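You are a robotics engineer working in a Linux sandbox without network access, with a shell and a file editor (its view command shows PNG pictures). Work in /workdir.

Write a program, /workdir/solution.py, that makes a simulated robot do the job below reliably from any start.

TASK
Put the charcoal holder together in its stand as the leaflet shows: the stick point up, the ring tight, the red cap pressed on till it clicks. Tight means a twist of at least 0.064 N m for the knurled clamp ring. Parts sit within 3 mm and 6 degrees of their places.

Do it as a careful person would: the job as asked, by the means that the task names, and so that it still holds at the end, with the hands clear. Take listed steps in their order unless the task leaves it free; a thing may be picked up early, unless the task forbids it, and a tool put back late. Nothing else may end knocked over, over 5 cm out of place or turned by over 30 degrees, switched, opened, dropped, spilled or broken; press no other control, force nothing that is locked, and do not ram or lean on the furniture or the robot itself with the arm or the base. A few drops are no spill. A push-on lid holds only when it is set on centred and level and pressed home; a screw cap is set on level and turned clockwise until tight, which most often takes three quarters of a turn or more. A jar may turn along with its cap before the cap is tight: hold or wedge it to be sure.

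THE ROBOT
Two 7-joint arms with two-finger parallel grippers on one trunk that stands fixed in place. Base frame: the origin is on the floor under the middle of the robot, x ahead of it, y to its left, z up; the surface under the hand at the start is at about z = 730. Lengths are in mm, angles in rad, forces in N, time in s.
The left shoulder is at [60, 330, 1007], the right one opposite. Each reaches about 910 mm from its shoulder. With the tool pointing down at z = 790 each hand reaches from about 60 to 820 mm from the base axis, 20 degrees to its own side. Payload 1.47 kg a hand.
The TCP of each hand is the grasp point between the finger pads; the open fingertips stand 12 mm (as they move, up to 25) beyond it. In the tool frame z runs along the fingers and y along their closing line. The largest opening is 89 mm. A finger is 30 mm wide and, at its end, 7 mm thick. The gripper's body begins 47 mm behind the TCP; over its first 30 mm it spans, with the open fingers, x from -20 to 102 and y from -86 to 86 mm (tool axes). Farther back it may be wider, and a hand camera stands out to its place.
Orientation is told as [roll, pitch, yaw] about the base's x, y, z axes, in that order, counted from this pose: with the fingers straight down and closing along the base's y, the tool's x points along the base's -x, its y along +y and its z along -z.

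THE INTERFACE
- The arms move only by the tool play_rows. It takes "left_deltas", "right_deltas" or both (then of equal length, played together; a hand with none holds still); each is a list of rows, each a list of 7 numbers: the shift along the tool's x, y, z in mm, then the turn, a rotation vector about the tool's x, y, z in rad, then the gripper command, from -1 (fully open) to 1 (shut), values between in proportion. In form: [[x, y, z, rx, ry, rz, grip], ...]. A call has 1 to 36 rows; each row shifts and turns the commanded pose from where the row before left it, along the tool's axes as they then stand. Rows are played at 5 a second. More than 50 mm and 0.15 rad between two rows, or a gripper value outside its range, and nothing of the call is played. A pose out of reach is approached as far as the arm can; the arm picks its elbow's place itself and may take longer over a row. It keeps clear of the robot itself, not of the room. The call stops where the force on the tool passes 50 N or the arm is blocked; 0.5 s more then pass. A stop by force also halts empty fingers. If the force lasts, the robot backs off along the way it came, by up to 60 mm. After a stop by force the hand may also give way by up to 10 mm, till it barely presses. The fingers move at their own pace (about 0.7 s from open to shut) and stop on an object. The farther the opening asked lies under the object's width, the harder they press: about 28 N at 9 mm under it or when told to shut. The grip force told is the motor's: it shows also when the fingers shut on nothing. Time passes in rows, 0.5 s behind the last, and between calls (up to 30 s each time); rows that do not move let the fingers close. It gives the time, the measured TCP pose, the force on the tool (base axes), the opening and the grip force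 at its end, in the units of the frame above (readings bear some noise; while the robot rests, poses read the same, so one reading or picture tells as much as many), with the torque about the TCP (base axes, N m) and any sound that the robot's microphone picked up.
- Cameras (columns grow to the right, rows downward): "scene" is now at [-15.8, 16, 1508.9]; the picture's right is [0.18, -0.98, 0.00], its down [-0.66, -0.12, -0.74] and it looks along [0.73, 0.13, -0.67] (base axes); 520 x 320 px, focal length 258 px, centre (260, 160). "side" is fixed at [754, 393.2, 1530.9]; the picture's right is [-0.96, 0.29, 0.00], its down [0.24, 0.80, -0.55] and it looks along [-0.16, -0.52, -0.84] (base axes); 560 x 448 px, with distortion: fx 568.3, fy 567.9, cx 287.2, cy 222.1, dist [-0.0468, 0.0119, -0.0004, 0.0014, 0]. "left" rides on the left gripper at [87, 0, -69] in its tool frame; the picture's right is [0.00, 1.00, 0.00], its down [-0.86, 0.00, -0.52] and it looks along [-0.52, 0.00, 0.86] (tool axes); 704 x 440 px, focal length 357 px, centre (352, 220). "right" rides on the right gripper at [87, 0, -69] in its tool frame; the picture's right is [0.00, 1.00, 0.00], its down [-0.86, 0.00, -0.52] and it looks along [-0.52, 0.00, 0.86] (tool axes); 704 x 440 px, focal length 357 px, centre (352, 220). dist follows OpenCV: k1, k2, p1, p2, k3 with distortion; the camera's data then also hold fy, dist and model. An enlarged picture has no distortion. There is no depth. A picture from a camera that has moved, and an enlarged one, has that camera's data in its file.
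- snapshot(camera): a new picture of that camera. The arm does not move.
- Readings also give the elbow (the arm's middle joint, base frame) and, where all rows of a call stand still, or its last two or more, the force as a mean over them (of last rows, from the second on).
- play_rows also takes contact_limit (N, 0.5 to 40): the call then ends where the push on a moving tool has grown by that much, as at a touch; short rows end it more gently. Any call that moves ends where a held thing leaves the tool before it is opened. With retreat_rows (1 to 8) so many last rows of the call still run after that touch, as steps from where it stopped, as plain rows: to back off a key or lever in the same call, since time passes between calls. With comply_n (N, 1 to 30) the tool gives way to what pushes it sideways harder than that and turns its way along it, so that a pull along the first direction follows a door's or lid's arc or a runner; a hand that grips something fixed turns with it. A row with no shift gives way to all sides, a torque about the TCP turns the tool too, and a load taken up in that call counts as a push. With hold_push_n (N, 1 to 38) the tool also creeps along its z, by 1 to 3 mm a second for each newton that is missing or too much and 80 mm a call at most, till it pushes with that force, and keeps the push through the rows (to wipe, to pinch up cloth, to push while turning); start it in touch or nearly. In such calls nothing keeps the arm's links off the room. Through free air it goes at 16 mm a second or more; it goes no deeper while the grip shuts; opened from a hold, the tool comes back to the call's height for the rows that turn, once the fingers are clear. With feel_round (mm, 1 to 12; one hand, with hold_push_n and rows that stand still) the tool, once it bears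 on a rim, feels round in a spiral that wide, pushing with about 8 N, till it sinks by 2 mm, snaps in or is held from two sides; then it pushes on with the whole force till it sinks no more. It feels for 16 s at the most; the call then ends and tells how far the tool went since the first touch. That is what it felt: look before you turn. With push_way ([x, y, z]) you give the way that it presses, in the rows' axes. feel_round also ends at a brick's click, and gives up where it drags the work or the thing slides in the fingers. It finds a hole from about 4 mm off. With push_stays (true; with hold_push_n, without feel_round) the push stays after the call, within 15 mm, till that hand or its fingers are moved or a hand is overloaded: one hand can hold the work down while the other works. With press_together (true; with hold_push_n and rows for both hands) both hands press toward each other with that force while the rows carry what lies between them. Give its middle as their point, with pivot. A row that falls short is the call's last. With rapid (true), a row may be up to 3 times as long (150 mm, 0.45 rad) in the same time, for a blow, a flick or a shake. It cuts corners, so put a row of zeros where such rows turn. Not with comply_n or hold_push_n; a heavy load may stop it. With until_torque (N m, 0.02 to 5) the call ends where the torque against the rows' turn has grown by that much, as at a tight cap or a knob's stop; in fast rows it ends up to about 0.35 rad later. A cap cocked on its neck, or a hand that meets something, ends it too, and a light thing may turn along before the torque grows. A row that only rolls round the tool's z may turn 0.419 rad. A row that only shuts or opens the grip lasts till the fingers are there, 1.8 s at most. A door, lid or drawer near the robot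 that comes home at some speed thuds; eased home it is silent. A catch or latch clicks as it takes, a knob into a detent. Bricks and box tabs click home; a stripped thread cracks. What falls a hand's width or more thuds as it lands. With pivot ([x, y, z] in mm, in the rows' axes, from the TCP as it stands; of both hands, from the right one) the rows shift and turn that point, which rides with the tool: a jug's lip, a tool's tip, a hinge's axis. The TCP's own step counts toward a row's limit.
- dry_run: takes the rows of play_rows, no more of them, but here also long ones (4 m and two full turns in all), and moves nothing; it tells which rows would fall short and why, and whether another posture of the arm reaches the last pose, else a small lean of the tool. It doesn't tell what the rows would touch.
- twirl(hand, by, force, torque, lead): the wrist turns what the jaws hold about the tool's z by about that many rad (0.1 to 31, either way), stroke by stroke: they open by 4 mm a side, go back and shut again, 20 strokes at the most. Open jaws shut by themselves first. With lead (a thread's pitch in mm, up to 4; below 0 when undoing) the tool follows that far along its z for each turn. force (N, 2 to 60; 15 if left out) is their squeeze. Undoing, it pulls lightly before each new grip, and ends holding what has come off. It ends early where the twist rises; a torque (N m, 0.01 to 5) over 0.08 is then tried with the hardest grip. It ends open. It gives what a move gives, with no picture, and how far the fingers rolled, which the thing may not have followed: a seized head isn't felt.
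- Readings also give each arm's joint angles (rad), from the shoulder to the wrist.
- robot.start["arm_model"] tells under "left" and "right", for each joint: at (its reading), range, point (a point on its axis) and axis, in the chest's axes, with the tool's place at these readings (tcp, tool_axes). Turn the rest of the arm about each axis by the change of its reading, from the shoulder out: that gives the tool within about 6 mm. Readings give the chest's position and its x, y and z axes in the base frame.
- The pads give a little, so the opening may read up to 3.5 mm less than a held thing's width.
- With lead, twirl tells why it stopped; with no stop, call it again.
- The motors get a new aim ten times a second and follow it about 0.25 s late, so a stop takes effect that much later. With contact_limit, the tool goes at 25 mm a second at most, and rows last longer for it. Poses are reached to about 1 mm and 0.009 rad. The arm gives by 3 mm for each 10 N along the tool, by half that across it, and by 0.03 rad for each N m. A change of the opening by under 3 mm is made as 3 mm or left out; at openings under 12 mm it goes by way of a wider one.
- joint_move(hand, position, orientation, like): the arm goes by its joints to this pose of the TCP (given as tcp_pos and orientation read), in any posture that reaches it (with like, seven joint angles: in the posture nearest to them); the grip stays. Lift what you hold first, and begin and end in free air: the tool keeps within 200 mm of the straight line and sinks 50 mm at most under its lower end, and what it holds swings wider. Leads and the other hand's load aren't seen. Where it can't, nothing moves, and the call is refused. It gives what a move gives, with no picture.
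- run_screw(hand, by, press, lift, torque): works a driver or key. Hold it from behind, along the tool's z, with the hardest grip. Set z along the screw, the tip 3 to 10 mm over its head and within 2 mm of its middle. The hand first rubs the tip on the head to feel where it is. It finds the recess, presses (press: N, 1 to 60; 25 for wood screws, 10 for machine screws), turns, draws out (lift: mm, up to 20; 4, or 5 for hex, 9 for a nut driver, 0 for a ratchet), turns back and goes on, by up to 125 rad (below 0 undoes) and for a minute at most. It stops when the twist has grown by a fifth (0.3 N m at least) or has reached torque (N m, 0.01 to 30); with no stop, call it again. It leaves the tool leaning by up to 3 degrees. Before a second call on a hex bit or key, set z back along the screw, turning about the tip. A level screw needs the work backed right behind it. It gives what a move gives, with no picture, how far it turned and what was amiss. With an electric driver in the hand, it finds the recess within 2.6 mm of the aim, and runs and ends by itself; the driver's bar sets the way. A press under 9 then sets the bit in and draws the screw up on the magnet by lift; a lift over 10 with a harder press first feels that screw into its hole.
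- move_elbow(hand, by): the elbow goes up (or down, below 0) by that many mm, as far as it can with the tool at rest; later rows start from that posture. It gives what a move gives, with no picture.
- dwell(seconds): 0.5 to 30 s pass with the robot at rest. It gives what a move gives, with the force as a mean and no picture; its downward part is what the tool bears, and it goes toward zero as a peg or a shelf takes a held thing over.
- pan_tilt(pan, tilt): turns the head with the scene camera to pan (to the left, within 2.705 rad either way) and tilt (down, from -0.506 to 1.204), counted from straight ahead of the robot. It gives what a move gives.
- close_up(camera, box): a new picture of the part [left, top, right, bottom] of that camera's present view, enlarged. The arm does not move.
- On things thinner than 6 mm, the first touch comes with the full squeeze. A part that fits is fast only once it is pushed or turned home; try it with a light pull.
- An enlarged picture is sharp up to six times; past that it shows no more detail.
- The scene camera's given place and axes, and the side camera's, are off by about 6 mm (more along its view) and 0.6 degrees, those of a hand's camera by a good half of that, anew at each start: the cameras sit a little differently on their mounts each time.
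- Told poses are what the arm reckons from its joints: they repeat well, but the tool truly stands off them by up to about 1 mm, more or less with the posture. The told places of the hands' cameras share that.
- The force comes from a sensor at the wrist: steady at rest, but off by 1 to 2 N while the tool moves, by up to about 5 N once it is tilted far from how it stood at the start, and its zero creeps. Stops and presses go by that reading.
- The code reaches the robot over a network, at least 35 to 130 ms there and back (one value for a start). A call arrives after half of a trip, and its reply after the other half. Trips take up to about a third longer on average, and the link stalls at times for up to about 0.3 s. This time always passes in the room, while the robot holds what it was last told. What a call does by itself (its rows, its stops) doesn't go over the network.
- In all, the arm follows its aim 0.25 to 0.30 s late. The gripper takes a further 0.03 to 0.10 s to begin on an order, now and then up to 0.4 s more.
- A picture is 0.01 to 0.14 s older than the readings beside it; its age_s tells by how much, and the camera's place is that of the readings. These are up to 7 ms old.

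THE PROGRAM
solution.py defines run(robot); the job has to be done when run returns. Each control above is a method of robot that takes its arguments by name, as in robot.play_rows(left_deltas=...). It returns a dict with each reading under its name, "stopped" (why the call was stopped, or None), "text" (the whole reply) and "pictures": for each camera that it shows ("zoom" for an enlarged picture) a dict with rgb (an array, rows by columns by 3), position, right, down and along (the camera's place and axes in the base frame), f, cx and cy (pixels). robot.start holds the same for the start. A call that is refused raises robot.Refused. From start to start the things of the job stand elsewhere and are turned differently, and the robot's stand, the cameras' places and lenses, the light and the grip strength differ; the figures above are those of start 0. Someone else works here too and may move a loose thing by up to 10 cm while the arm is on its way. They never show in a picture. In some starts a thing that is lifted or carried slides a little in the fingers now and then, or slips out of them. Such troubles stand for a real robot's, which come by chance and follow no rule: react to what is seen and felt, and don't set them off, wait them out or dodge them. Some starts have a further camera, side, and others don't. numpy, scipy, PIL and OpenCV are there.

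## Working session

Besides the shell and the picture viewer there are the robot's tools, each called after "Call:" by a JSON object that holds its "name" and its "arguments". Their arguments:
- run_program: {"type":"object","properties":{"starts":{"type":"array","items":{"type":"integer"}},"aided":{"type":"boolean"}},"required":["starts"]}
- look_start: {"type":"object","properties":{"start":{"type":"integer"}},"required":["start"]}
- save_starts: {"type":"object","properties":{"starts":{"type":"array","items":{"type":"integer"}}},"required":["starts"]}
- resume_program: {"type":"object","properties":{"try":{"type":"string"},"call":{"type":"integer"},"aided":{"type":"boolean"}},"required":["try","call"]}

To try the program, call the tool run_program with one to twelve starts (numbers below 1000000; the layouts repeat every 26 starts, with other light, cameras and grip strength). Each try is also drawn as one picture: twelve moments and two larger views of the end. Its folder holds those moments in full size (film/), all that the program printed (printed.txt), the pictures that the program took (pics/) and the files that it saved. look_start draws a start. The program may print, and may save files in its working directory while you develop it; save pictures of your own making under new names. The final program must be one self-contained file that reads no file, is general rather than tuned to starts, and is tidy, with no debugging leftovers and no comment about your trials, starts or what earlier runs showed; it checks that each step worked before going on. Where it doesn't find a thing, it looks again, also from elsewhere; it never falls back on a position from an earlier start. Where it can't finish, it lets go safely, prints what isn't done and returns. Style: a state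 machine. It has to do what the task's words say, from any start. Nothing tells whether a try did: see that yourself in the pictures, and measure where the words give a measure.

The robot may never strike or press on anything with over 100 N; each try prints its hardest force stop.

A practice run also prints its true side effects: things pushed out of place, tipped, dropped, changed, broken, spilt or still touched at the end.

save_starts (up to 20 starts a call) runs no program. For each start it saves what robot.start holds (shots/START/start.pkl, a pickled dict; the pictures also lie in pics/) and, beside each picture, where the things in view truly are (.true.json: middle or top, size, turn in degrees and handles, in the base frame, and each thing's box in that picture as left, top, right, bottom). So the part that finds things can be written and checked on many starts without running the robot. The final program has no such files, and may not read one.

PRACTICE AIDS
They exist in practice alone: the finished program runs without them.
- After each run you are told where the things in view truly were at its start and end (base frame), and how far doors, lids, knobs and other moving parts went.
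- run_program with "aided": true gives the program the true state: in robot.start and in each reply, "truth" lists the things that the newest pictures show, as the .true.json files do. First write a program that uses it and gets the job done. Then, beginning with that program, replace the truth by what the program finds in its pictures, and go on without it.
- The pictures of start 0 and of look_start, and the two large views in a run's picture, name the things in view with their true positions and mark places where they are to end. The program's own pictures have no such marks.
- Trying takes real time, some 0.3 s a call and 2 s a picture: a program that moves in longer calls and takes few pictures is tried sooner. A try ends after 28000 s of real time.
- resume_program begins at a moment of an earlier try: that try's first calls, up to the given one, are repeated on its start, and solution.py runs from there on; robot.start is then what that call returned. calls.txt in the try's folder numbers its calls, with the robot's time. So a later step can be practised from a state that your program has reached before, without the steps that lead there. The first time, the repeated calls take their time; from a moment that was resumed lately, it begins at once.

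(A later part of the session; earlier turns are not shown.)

```bash
cd /workdir; cp exp.py aided2.py; cat > dv.py <<'E'
import pickle, cv2, numpy as np
def load(run):
    D=pickle.load(open(f'runs/{run}/data.pkl','rb'))
    for d in D: d['pic']['rgb']=cv2.imdecode(d['pic'].pop('jpg'),1)
    return D
def sheet(ims,cols,out,scale=1.0,labels=None):
    ims=[cv2.resize(i,None,fx=scale,fy=scale,interpolation=cv2.INTER_AREA) if scale!=1 else i.copy() for i in ims]
    h=max(i.shape[0] for i in ims); w=max(i.shape[1] for i in ims); rows=(len(ims)+cols-1)//cols
    M=np.zeros((h*rows,w*cols,3),np.uint8)
    for k,i in enumerate(ims):
        i=np.ascontiguousarray(i)
        if labels: cv2.putText(i,str(labels[k]),(3,12),0,0.42,(255,255,0),1)
        M[(k//cols)*h:(k//cols)*h+i.shape[0],(k%cols)*w:(k%cols)*w+i.shape[1]]=i
    cv2.imwrite(out,M[...,::-1])
E
python3 - <<'E'
from dv import *
D=load('017_start11')
Z=[d for d in D if (':' in d['tag'] and not d['tag'].startswith(('cal','released')))]
Z=[d for d in D if d['tag']=='overview']+Z+[d for d in D if d['tag']=='released cap:cap']+[d for d in D if d['tag']=='cal:stand'][1:2]
sheet([d['pic']['rgb'] for d in Z],4,'tmp/a.png',0.62,[d['tag'] for d in Z])
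E
awk 'NR>28 && NR<75' runs/017_start11/log.txt | grep -v '^ik' | sed 's/ F \[.* q / q /' | cut -c1-150 | awk 'NR%3==0'
```

```text
grip right at [ 600.6 -440.2 1000.1] err [ 0.6 -0.2  0.1] rot [0. 1. 1.] q [-0.03 -0.03 -0.17  2.15 -0.01  0.58  0.  ] 43.4 
go right at [ 729.9 -190.1  870.7] err [ 0.18 -0.1   0.55] rot [ 2. -2.  3.] q [ 0.34  0.55 -0.14  1.81 -0.2   0.26  0.41] 48.9 
go right at [ 729.  -190.4  832.7] err [-0.72 -0.4   0.55] rot [ 2. -2.  3.] q [ 0.35  0.62 -0.15  1.82 -0.21  0.17  0.43] 53.3 
go right at [694.6  76.4 939.3] err [ 0.03 -0.24  0.15] rot [ 2. -2. -3.] q [ 0.3   0.7   0.33  1.38 -0.07  0.56 -0.29] 59.8 
go right at [694.1  76.9 847.2] err [-0.15  0.48  0.78] rot [ 3. -1. -4.] q [ 0.31  0.83  0.3   1.44 -0.09  0.38 -0.3 ] 64.1 
go right at [695.2  76.4 841.5] err [0. 0. 0.] rot [0. 0. 0.] q [ 0.32  0.84  0.3   1.44 -0.09  0.37 -0.3 ] 68.0 ["stopped in row 8 (right hand): the 
go right at [695.3  77.6 846.8] err [-0.53  0.78  0.24] rot [ 1. -1.  4.] q [ 0.31  0.84  0.31  1.43 -0.09  0.38 -0.31] 70.5 
go right at [693.1  74.9 846.1] err [-0.47 -0.63 -0.6 ] rot [-9.  6. -4.] q [ 0.32  0.83  0.3   1.44 -0.09  0.39 -0.29] 73.5 
go right at [694.1  76.  847.5] err [ 0.12 -0.01  0.52] rot [-7.  6. -4.] q [ 0.32  0.83  0.3   1.43 -0.09  0.4  -0.29] 76.0 
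go right at [694.2  76.1 815.4] err [0. 0. 0.] rot [0. 0. 0.] q [ 0.33  0.88  0.29  1.44 -0.1   0.33 -0.3 ] 83.4 ["stopped in row 12 (right hand): the
go right at [694.2  75.2 938.2] err [-0.61 -1.59 -0.95] rot [-7.  0.  3.] q [ 0.3   0.7   0.33  1.38 -0.07  0.57 -0.29] 86.1 
jm left at [629.1 -68.1 929.8] err [1.15 0.87 0.65] rot [-3.  2.  1.] q [ 0.6   0.47  0.01  1.74 -0.    0.38  0.  ] 91.9 
go left at [664.5 -95.  789.6] err [-0.27 -0.16  0.45] rot [-1.  1.  4.] q [ 0.61  0.86  0.01  1.54 -0.01  0.2   0.01] 96.8 
```

View /workdir/tmp/a.png

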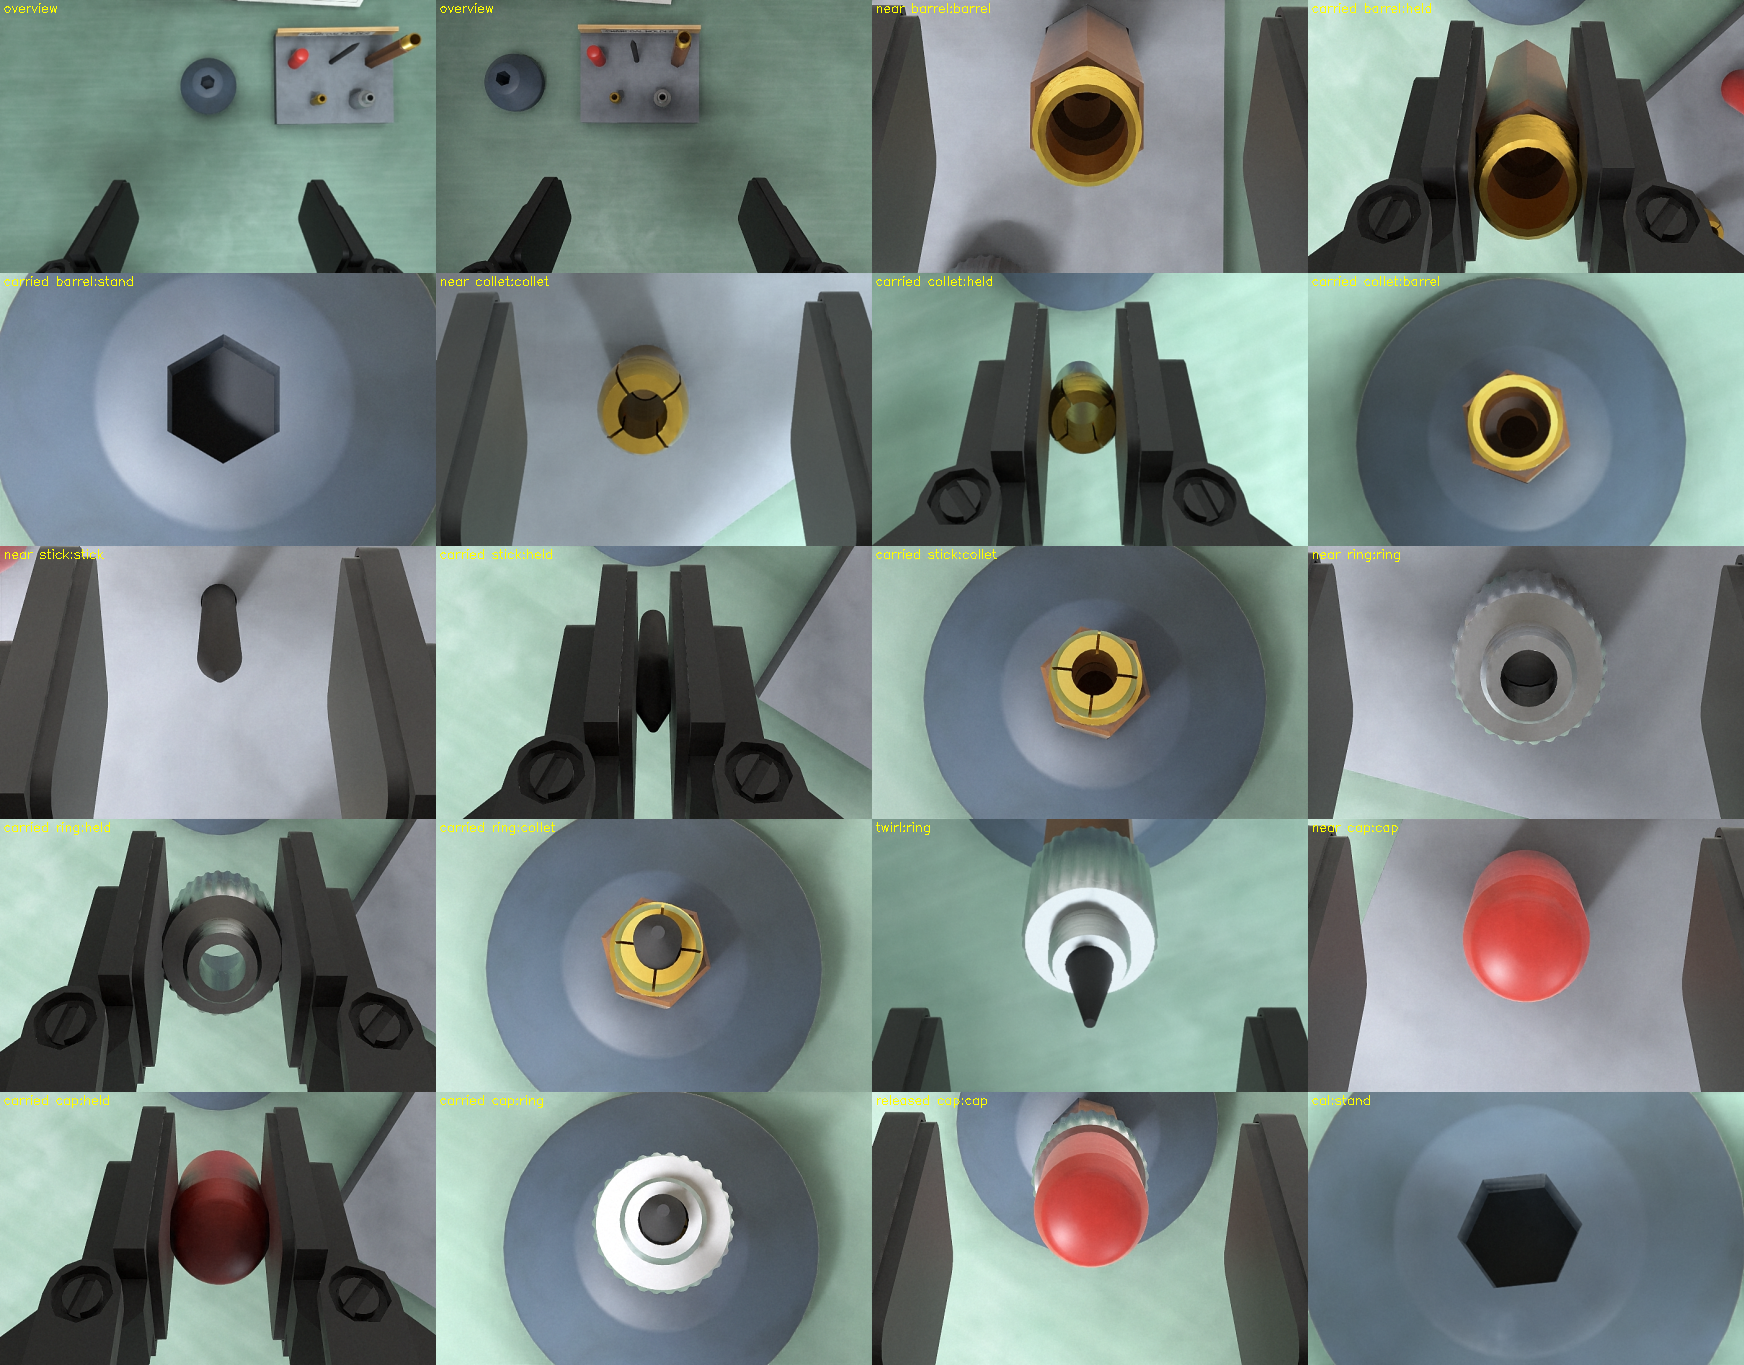

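```bash
cd /workdir && ls && cat lib.py && cat exp.py && cat dv.py
```

```text
aided1.py
aided2.py
all.sh
dv.py
exp.py
kin.py
last.sh
lib.py
mont.py
pics
runs
shots
solution.py
start0
tmp
import math, time, pickle
import numpy as np, cv2
from scipy.spatial.transform import Rotation as Rot, Slerp
np.set_printoptions(precision=2, suppress=True, linewidth=160)
R0=np.diag([-1.,1.,-1.]); UP=np.array([0,0,1.])
def rz(a): return Rot.from_rotvec([0,0,a]).as_matrix()
def ry(a): return Rot.from_rotvec([0,a,0]).as_matrix()
def att(az,tilt,roll=math.pi): return rz(az)@ry(-tilt)@rz(roll)@R0
def rpy(R): return Rot.from_matrix(R@R0.T).as_euler('xyz')
SH={'left':np.array([60,330,1007.]),'right':np.array([60,-330,1007.])}
def gripval(w): return float(np.clip(1-2*w/88.7,-1,1))
LIKE=[0.5,0.3,-0.3,1.9,0.2,0.5,0]
class Bot:
    def __init__(s,robot):
        s.r=robot; s.last=robot.start; s.g={'left':-1.,'right':-1.}; s.cmd={}
        for h in s.g:
            if s.last[h+'_grip_force']>5: s.g[h]=1.
            else: s.g[h]=gripval(s.last[h+'_width'])
            s.cmd[h]=s.pose(h)
        s.truth={}; s.note(robot.start)
        if 'arm_model' in robot.start: s.kin={h:Kin(robot.start,h) for h in s.g}
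    def note(s,r):
        if 'left_tcp_pos' in r: s.last=r
        for t in r.get('truth',[]) or []: s.truth[t['name'].split()[-1]]=t
        return r
    def pose(s,h):
        return np.array(s.last[h+'_tcp_pos'],float), Rot.from_euler('xyz',s.last[h+'_orientation']).as_matrix()@R0
    def rows(s,h,p,R,step=40,turn=0.14,p0=None,Ra=None,g=None):
        if p0 is None: p0,Ra=s.cmd[h]
        p=np.array(p,float)
        if R is None: R=Ra
        rv=Rot.from_matrix(Ra.T@R).as_rotvec()
        n=max(1,math.ceil(np.linalg.norm(p-p0)/step),math.ceil(np.linalg.norm(rv)/turn))
        out=[];Rc=Ra
        for i in range(n):
            out.append([*(Rc.T@(p-p0)/n),*(rv/n),s.g[h] if g is None else g])
            Rc=Rc@Rot.from_rotvec(rv/n).as_matrix()
        return [[float(x) for x in r] for r in out]
    def play(s,h,rows,**k):
        for i in range(0,len(rows),36):
            r=s.note(s.r.play_rows(**{h+'_deltas':rows[i:i+36]},**k))
            p,R=s.cmd[h]
            for w in rows[i:i+36]:
                p=p+R@np.array(w[:3]); R=R@Rot.from_rotvec(w[3:6]).as_matrix()
            s.cmd[h]=(p,R)
            if r['stopped'] or 'hold_push_n' in k or 'comply_n' in k or 'out of reach' in r['text']:
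                s.cmd[h]=s.pose(h)
            if r['stopped']: break
        return r
    def rep(s,h,tag=''):
        r=s.last; q,Q=s.pose(h); p,R=s.cmd[h]
        extra=[l for l in r['text'].split('\n') if not l.startswith(('time_s','left_','right_','chest','head','left joints','right joints'))]
        print(tag,h,'at',q,'err',q-p,'rot',np.round(Rot.from_matrix(Q@R.T).as_rotvec()*1000),'F',r[h+'_ft_force'],'T',r[h+'_wrist_torque'],'w',r[h+'_width'],r[h+'_grip_force'],'q',np.array(r[h+'_joint angles']),r['time_s'],extra or '')
    def go(s,h,p,R=None,step=40,turn=0.14,**k):
        r=s.play(h,s.rows(h,p,R,step,turn),**k); s.rep(h,'go'); return r
    def by(s,h,d,step=40,**k): return s.go(h,s.cmd[h][0]+d,None,step,**k)
    def jm(s,h,p,R,like=LIKE):
        r=s.note(s.r.joint_move(hand=h,position=[float(x) for x in p],orientation=[float(x) for x in rpy(R)],like=like))
        s.cmd[h]=(np.array(p,float),R); s.rep(h,'jm')
    def travel(s,h,p,R):
        q=s.kin[h].ik(np.array(p,float),R); print('ik',q)
        s.jm(h,p,R,[float(x) for x in q] if q is not None else LIKE)
    def grip(s,h,w):
        s.g[h]=gripval(w)
        r=s.play(h,[[0,0,0,0,0,0,s.g[h]]]); s.rep(h,'grip'); return r
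    def still(s,h,n=2,**k):
        r=s.play(h,[[0,0,0,0,0,0,s.g[h]]]*n,**k); s.rep(h,'still'); return r
    def snap(s,c): return s.note(s.r.snapshot(camera=c))['pictures'][c]
    def zoom(s,c,box): return s.note(s.r.close_up(camera=c,box=[int(b) for b in box]))['pictures']['zoom']
    def zoomat(s,c,P,mm,cam=None):
        cam=cam or s.snap(c); u=proj(cam,P); H,W=cam['rgb'].shape[:2]
        hh=min(H/2,mm/2*cam['f']/((np.array(P)-cam['position'])@cam['along'])); hw=hh*W/H
        x=np.clip(u[0],hw,W-hw); y=np.clip(u[1],hh,H-hh)
        return s.zoom(c,[x-hw,y-hh,x+hw,y+hh])
    def show(s,*names):
        for n in names: t=s.truth[n]; print('  TRUTH',n,t['centre'],t['yaw'],t['tilt'],t['foot_top_z'])
def az(h,p): return math.atan2(p[1]-SH[h][1],p[0]-SH[h][0])
def proj(c,P):
    d=np.asarray(P,float)-c['position']; z=d@c['along']
    return np.stack([c['cx']+c['f']*(d@c['right'])/z,c['cy']+c['f']*(d@c['down'])/z],-1)
def near60(a,want): return a+round((want-a)/(math.pi/3))*math.pi/3
def at(t,z): return np.array([t['centre'][0],t['centre'][1],z],float)
class Kin:
    def __init__(s,start,h):
        m=start['arm_model'][h]; s.h=h
        s.at=np.array(m['at']); s.rng=np.array(m['range']); s.pt=np.array(m['point']); ax=np.array(m['axis']); s.ax=ax/np.linalg.norm(ax,axis=1)[:,None]
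        s.tcp=np.array(m['tcp']); s.axes=np.array(m['tool_axes']).T; s.chest=np.array(start['chest position'])
    def fk(s,q):
        Qs=Rot.from_rotvec(s.ax*(q-s.at)[:,None]).as_matrix(); R=np.eye(3); t=s.chest.copy(); P=[];A=[]
        for p,a,Q in zip(s.pt,s.ax,Qs):
            P.append(R@p+t); A.append(R@a); t=t+R@(p-Q@p); R=R@Q
        p=R@s.tcp+t; A=np.array(A)
        return p,R@s.axes,np.vstack([np.cross(A,p-np.array(P)).T,200*A.T])
    def ik(s,p,R):
        a=az(s.h,p)*(1 if s.h=='right' else -1)
        q0=np.array([a,0.5,0,1.7,0,0.6,0]); q=q0.copy(); w=np.array([1,1,0.6,1,0.6,1,1.])
        for i in range(60):
            P,Q,J=s.fk(q); e=np.r_[p-P,200*Rot.from_matrix(R@Q.T).as_rotvec()]
            if i>15 and np.linalg.norm(e)<0.05: break
            Jw=J*w; Ji=w[:,None]*(Jw.T@np.linalg.inv(Jw@Jw.T+25*np.eye(6)))
            back=(q0-q)*np.array([0,0,1,0,1,0,0])*(0.3 if i<15 else 0)
            d=Ji@(e-J@back)+back
            q=np.clip(q+d*min(1,0.3/max(1e-9,np.abs(d).max())),s.rng[:,0]+0.15,s.rng[:,1]-0.15)
        return q if np.linalg.norm(e)<1 else None
import io, contextlib, sys
PARTS={ # foot z at board, height, grip height of finger corner over foot, dia, mouth z, seat z
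 'barrel':(735,94,48,20,766,738),'collet':(748,31,12,16,832,812),'stick':(734,86,50,8,843,788),'ring':(748,33,4,26,874,824),'cap':(748,38,5,22,874,848)}
CAM=np.array([87,0,-69.])
def slack(h,p,R):
    w=np.array(p)-247*R[:,2]-SH[h]; a=w@R[:,2]; r=np.linalg.norm(w-a*R[:,2])
    return 648.8-math.hypot(a,r-76)
def tcp(P,z,a,t):
    R=att(a,t); return np.array([P[0],P[1],z])-R@np.array([-15,0,25.]),R
def run(robot):
    log=open('log.txt','w'); out=sys.stdout; data=[]
    def say(*a): print(*a); print(*a,file=out)
    try:
        with contextlib.redirect_stdout(log): work(robot,say,data)
    finally:
        log.close(); pickle.dump(data,open('data.pkl','wb'))
def work(robot,say,data):
    b=Bot(robot); T=b.truth
    HOME={'left':([600,440,1000],att(0.2,0.45)),'right':([600,-440,1000],att(-0.2,0.45))}
    for h in HOME: b.travel(h,*HOME[h])
    seen={n:t['centre'] for n,t in T.items()}
    def keep(tag,h,c):
        c=dict(c); c['jpg']=cv2.imencode('.png',c.pop('rgb'))[1]
        data.append(dict(tag=tag,hand=h,pic=c,pose=b.pose(h) if h in SH else None,width=b.last.get(h+'_width'),truth={k:dict(v) for k,v in T.items()}))
    def look(c,tag,held=None,zooms=()):
        cam=b.snap(c); keep(tag,c,cam)
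        for n,t in T.items():
            if n!=held and n in seen and np.linalg.norm(np.subtract(t['centre'],seen[n]))>3: say('!! MOVED',tag,b.last['time_s'],n,seen[n],t['centre'],t['yaw'],t['tilt'])
            seen[n]=t['centre']
        for zt,P,mm in zooms: keep(tag+':'+zt,c,b.zoomat(c,P() if callable(P) else P,mm,cam))
    top=lambda n: at(T[n],T[n]['foot_top_z'][1])
    def sync(h):
        p,R=b.pose(h); q,Q=b.cmd[h]
        if np.linalg.norm(p-q)>2 or Rot.from_matrix(R@Q.T).magnitude()>0.015: b.cmd[h]=(p,R)
    def fine(h,p,R,step=40):
        sync(h); b.go(h,p,R,step=step)
        for i in range(4):
            e=b.pose(h)[0]-p
            if np.linalg.norm(e*[1,1,0.4])<0.35: break
            b.go(h,b.cmd[h][0]-0.7*e,R)
    def view(h,P,a,t,dist):
        R=att(a,t); al=R@np.array([-0.519,0,0.855]); b.travel(h,P-al*dist-R@CAM,R)
    look('scene','start')
    for h,n in (('left','stand'),('right','barrel')):
        P=top(n); a=az(h,P)
        b.travel(h,[570,P[1]*0.8,1000],att(0,0.55)); look(h,'overview')
        d0=170 if n=='barrel' else 220
        for da,t,d in ((0,0.55,d0+110),(0.6,0.6,d0),(0,0.85,d0+20),(-0.6,0.6,d0),(0,0.55,d0-10)):
            view(h,P,a+da,t,d); look(h,'cal',None,[(n,P,50)])
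        b.travel(h,*HOME[h])
    cur=None
    def use(h):
        nonlocal cur
        if cur and cur!=h: b.travel(cur,*HOME[cur])
        cur=h
    for name,(foot,H,gh,dia,mouth,seat) in PARTS.items():
        if name=='cap':
            use('left'); h='left'; S=T['stand']; R=att(az(h,S['centre']),0); b.g[h]=gripval(44)
            b.travel(h,at(S,930)-[40,0,0],R); b.go(h,at(S,910),R); look(h,'twirl',None,[('ring',top('ring'),50)]); fine(h,at(T['ring'],854),R,10)
            r=b.note(robot.twirl(hand=h,by=25.0,force=15,lead=1.0,torque=0.1)); b.cmd[h]=b.pose(h); b.g[h]=gripval(44)
            say('twirl',r['fingers rolled'],r['strokes'],r['stopped'] is not None)
            b.by(h,[0,0,60]); b.show('ring','stand','barrel')
            b.by(h,[-40,0,15]); b.travel(h,at(S,950)-[60,0,0],att(az(h,S['centre']),0.55))
        P=T[name]; S=T['stand']; opts=[]
        for t in (0.55,0.7,0.85):
            for h in SH:
                a1=az(h,P['centre']); a2=az(h,S['centre'])
                if name=='barrel': a1=near60(math.radians(P['yaw']+90),a1); a2=near60(math.radians(S['yaw']+90),a2)
                s=min(slack(h,*tcp(P['centre'],920,a1,t)),slack(h,*tcp(S['centre'],920,a2,t)))
                opts.append((min(s,20)-t,s,h,t,a1,a2))
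        _,s,h,t,a1,a2=max(opts); use(h)
        b.grip(h,dia+24)
        zc=max(mouth,840)+gh+22
        back=lambda P,a,d: np.array(P)-d*np.array([math.cos(a),math.sin(a),0])
        b.travel(h,*tcp(back(P['centre'],a1,45),max(zc,900),a1,t)); look(h,'over '+name); P=T[name]; foot=P['foot_top_z'][0]
        b.go(h,*tcp(P['centre'],max(foot+H+12,0),a1,t)); look(h,'near '+name,None,[(name,lambda:top(name),45)]); P=T[name]
        fine(h,*tcp(P['centre'],foot+H+12,a1,t))
        b.by(h,[0,0,gh-H-12],step=10); r=b.grip(h,0); gf=r[h+'_grip_force']
        def inhand(tag,zooms=()):
            look(h,tag+' '+name,name,zooms); p,R=b.pose(h); c=p+R@np.array([-15,0,25.]); a=rpy(R)[2]+math.pi
            d=rz(-a)@(np.array(T[name]['centre'])-c)-[0,0,H/2-gh]
            if np.abs(d).max()>2.6 or T[name]['tilt']>1 or b.last[h+'_grip_force']<5: say('!! INHAND',tag,name,b.last['time_s'],np.round(d),T[name]['tilt'],b.last[h+'_width'])
            return d
        inhand('gripped')
        b.by(h,[0,0,20],step=5); r=b.go(h,*tcp(P['centre'],zc,a1,t))
        if not r['stopped']: r=b.go(h,*tcp(back(S['centre'],a2,50),zc,a2,t))
        G={'collet':'barrel','stick':'collet','ring':'collet','cap':'ring'}.get(name,'stand')
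        if r['stopped'] or b.last[h+'_width']<dia-4:
            b.still(h,5); look(h,'lost '+name,name); look('scene','lost '+name,name); t_=T[name]; say('LOST',name,r['time_s'],r[h+'_tcp_pos'],t_['centre'],t_['tilt'],r.get('heard')); return
        d=inhand('carried',[('held',lambda:top(name)-[0,0,H*0.3],60),(G,lambda:top(G),50)])
        S=T['stand']
        if name=='barrel': a2=near60(math.radians(S['yaw']+90),a2)
        g=gh-d[2]; z0={'ring':852,'cap':860}.get(name,mouth)
        G0=np.array(T[G]['centre'])-rz(a2)@(d*[0.5,0.5,0])
        b.go(h,*tcp(G0,zc,a2,t))
        for k,(dx,dy) in enumerate([(0,0),(1.5,0),(-1.5,0),(0.7,1.3),(-0.7,-1.3),(-0.7,1.3),(0.7,-1.3),(3,0),(-3,0)]):
            p,R=tcp(G0+rz(a2)@[dx,dy,0],z0+g+4,a2,t)
            fine(h,p,R,10)
            r=b.by(h,[0,0,-11],step=1,contact_limit=3)
            dep=p[2]-4-b.pose(h)[0][2]
            if dep>5: break
            say('  probe',name,k,round(dep,1),rz(-a2)@r[h+'_ft_force'])
        else: say('STUCK'); return
        end=max(seat+g-3,835 if name=='collet' else 0)
        r=b.by(h,[0,0,tcp(G0,end,a2,t)[0][2]-b.cmd[h][0][2]],step=2,contact_limit=3)
        look(h,'placed',name); say(name,h,t,'grip',gf,'foot',T[name]['foot_top_z'][0]-seat,r[h+'_ft_force'])
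        if name=='cap':
            for i in range(16):
                r=b.by(h,[0,0,-2])
                if 'heard' in r: say('heard',r['heard'],r[h+'_ft_force']); break
            b.by(h,[0,0,r[h+'_ft_force'][2]-2])
        b.grip(h,dia+20); sync(h); b.go(h,*tcp(S['centre'],max(zc,900),a2,t)); look(h,'released '+name,name,[(name,lambda:top(name),50)])
        if abs(T[name]['foot_top_z'][0]-seat)>2: say('NOT SEATED',T[name]); return
import pickle, cv2, numpy as np
def load(run):
    D=pickle.load(open(f'runs/{run}/data.pkl','rb'))
    for d in D: d['pic']['rgb']=cv2.imdecode(d['pic'].pop('jpg'),1)
    return D
def sheet(ims,cols,out,scale=1.0,labels=None):
    ims=[cv2.resize(i,None,fx=scale,fy=scale,interpolation=cv2.INTER_AREA) if scale!=1 else i.copy() for i in ims]
    h=max(i.shape[0] for i in ims); w=max(i.shape[1] for i in ims); rows=(len(ims)+cols-1)//cols
    M=np.zeros((h*rows,w*cols,3),np.uint8)
    for k,i in enumerate(ims):
        i=np.ascontiguousarray(i)
        if labels: cv2.putText(i,str(labels[k]),(3,12),0,0.42,(255,255,0),1)
        M[(k//cols)*h:(k//cols)*h+i.shape[0],(k%cols)*w:(k%cols)*w+i.shape[1]]=i
    cv2.imwrite(out,M[...,::-1])
```

```bash
cd /workdir && python -c "
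from dv import *
D=load('017_start8')
for i,d in enumerate(D): print(i,d['tag'],d['hand'],d['pic']['rgb'].shape, round(d['pic']['f']))
sel=[d for d in D if ':' not in d['tag']]
sheet([d['pic']['rgb'] for d in sel[:16]],4,'tmp/s.png',0.6,[d['tag'] for d in sel[:16]])
print(D[1]['truth'])
"
```

```text
0 start scene (320, 520, 3) 223
1 overview left (440, 704, 3) 357
2 cal left (440, 704, 3) 357
3 cal:stand left (440, 704, 3) 2909
4 cal left (440, 704, 3) 357
5 cal:stand left (440, 704, 3) 1940
6 cal left (440, 704, 3) 357
7 cal:stand left (440, 704, 3) 2112
8 cal left (440, 704, 3) 357
9 cal:stand left (440, 704, 3) 1940
10 cal left (440, 704, 3) 357
11 cal:stand left (440, 704, 3) 1848
12 overview right (440, 704, 3) 357
13 cal right (440, 704, 3) 357
14 cal:barrel right (440, 704, 3) 2489
15 cal right (440, 704, 3) 357
16 cal:barrel right (440, 704, 3) 1505
17 cal right (440, 704, 3) 357
18 cal:barrel right (440, 704, 3) 1676
19 cal right (440, 704, 3) 357
20 cal:barrel right (440, 704, 3) 1496
21 cal right (440, 704, 3) 357
22 cal:barrel right (440, 704, 3) 1412
23 over barrel right (440, 704, 3) 357
24 near barrel right (440, 704, 3) 357
25 near barrel:barrel right (440, 704, 3) 1428
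26 gripped barrel right (440, 704, 3) 357
27 carried barrel right (440, 704, 3) 357
28 carried barrel:held right (440, 704, 3) 855
29 carried barrel:stand right (440, 704, 3) 2417
30 placed right (440, 704, 3) 357
31 released barrel right (440, 704, 3) 357
32 released barrel:barrel right (440, 704, 3) 1848
33 over collet right (440, 704, 3) 357
34 near collet right (440, 704, 3) 357
35 near collet:collet right (440, 704, 3) 1428
36 gripped collet right (440, 704, 3) 357
37 carried collet right (440, 704, 3) 357
38 carried collet:held right (440, 704, 3) 908
39 carried collet:barrel right (440, 704, 3) 1540
40 placed right (440, 704, 3) 357
41 released collet right (440, 704, 3) 357
42 released collet:collet right (440, 704, 3) 1671
43 over stick right (440, 704, 3) 357
44 near stick right (440, 704, 3) 357
45 near stick:stick right (440, 704, 3) 1420
46 gripped stick right (440, 704, 3) 357
47 carried stick right (440, 704, 3) 357
48 carried stick:held right (440, 704, 3) 901
49 carried stick:collet right (440, 704, 3) 1822
50 placed right (440, 704, 3) 357
51 released stick right (440, 704, 3) 357
52 released stick:stick right (440, 704, 3) 1540
53 over ring right (440, 704, 3) 357
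54 near ring right (440, 704, 3) 357
55 near ring:ring right (440, 704, 3) 1420
56 gripped ring right (440, 704, 3) 357
57 carried ring right (440, 704, 3) 357
58 carried ring:held right (440, 704, 3) 835
59 carried ring:collet right (440, 704, 3) 1687
60 placed right (440, 704, 3) 357
61 released ring right (440, 704, 3) 357
62 released ring:ring right (440, 704, 3) 1540
63 twirl left (440, 704, 3) 357
64 twirl:ring left (440, 704, 3) 1320
65 over cap right (440, 704, 3) 357
66 near cap right (440, 704, 3) 357
67 near cap:cap right (440, 704, 3) 1412
68 gripped cap right (440, 704, 3) 357
69 carried cap right (440, 704, 3) 357
70 carried cap:held right (440, 704, 3) 822
71 carried cap:ring right (440, 704, 3) 1587
72 placed right (440, 704, 3) 357
73 released cap right (440, 704, 3) 357
74 released cap:cap right (440, 704, 3) 1316
{'stand': {'name': 'iron holder stand', 'centre': [690.0, 21.0, 748.0], 'size': [92.0, 92.0, 36.0], 'yaw': -88.0, 'tilt': 0, 'foot_top_z': [730.0, 766.0]}, 'barrel': {'name': 'walnut holder barrel', 'centre': [730.0, -240.0, 782.0], 'size': [20.0, 23.0, 94.0], 'yaw': -90.0, 'tilt': 0, 'foot_top_z': [735.0, 829.0]}, 'collet': {'name': 'brass collet', 'centre': [665.0, -145.0, 763.0], 'size': [16.0, 16.0, 31.0], 'yaw': -90.0, 'tilt': 0, 'foot_top_z': [748.0, 779.0]}, 'stick': {'name': 'thick charcoal stick', 'centre': [730.0, -175.0, 777.0], 'size': [8.0, 8.0, 86.0], 'yaw': -90.0, 'tilt': 0, 'foot_top_z': [734.0, 820.0]}, 'ring': {'name': 'knurled clamp ring', 'centre': [665.0, -215.0, 764.0], 'size': [26.0, 26.0, 33.0], 'yaw': -90.0, 'tilt': 0, 'foot_top_z': [748.0, 781.0]}, 'cap': {'name': 'red point cap', 'centre': [730.0, -115.0, 767.0], 'size': [22.0, 22.0, 38.0], 'yaw': -90.0, 'tilt': 0, 'foot_top_z': [748.0, 786.0]}, 'board': {'name': 'holder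 parts board', 'centre': [705.0, -180.0, 746.0], 'size': [190.0, 150.0, 32.0], 'yaw': -90.0, 'tilt': 0, 'foot_top_z': [730.0, 762.0]}, 'leaflet': {'name': 'leaflet', 'centre': [945.0, -56.0, 863.0], 'size': [420.0, 193.0, 265.0], 'yaw': -95.0, 'tilt': 0, 'foot_top_z': [730.0, 995.0]}}
```

View /workdir/tmp/s.png

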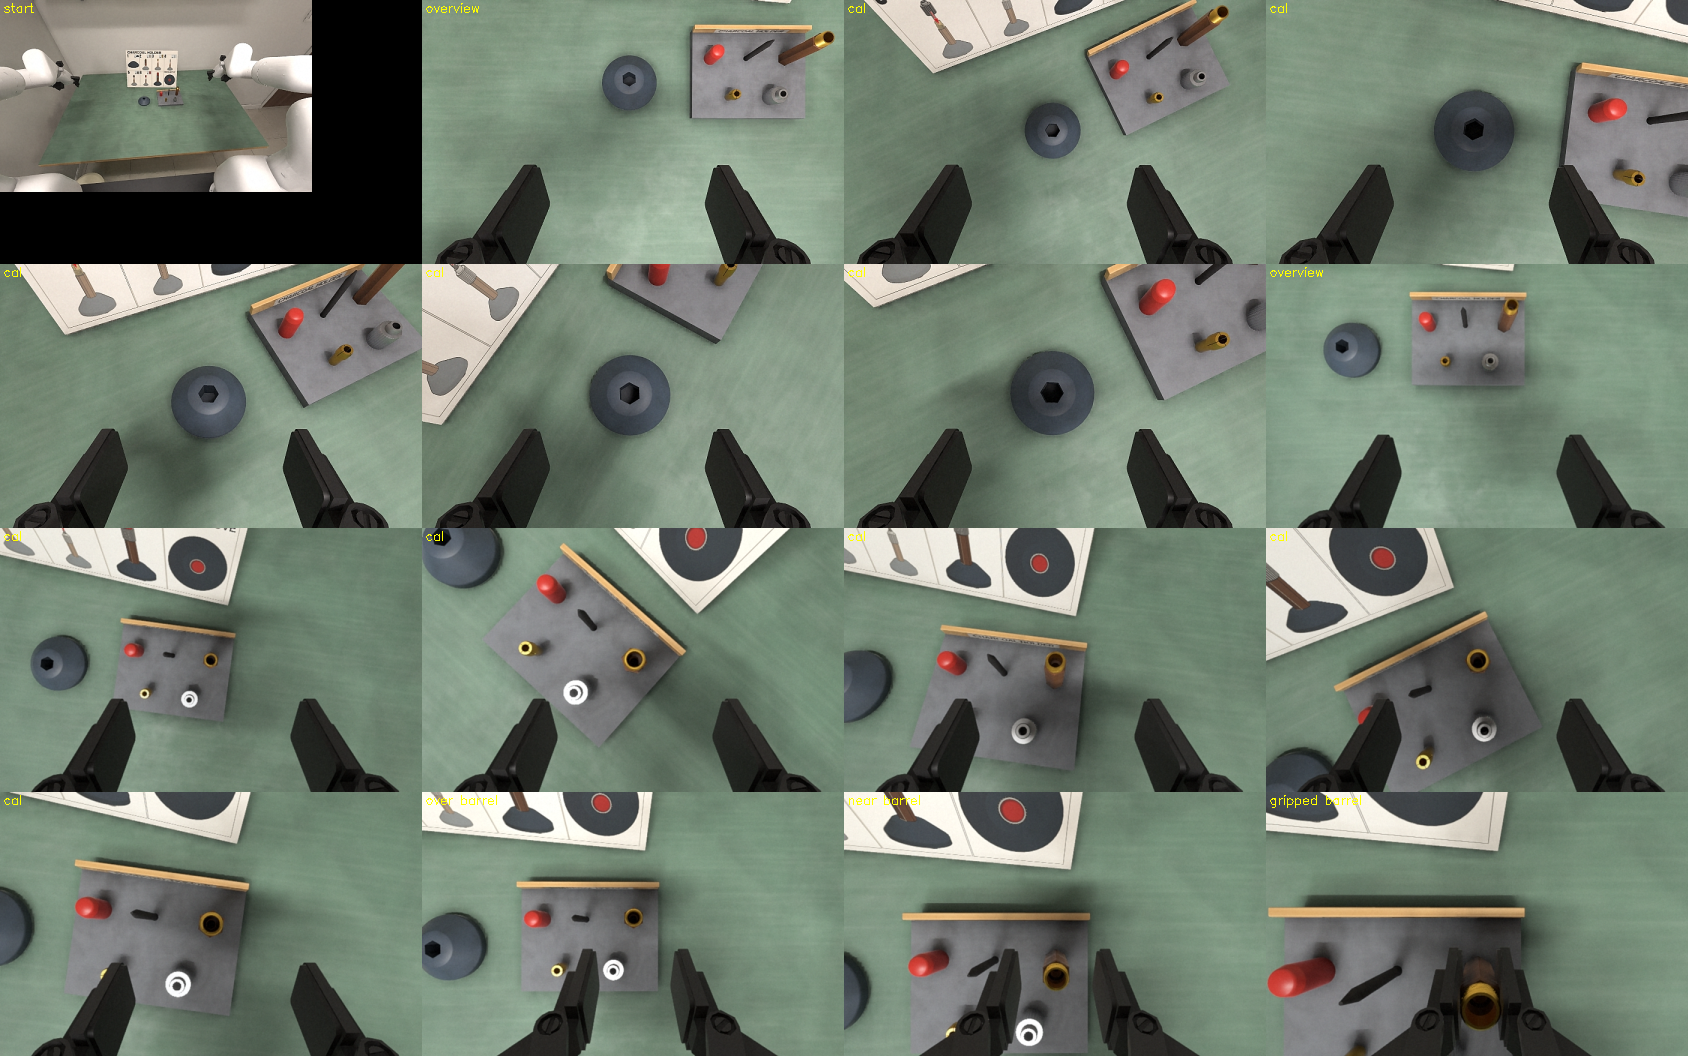

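```bash
cd /workdir && python -c "
from dv import *
D=load('017_start8')
sel=[d for d in D if ':' in d['tag'] and not d['tag'].startswith('cal')]
sheet([d['pic']['rgb'] for d in sel],4,'tmp/s.png',0.6,[d['tag'] for d in sel])
"
```

```text
(no output)
```

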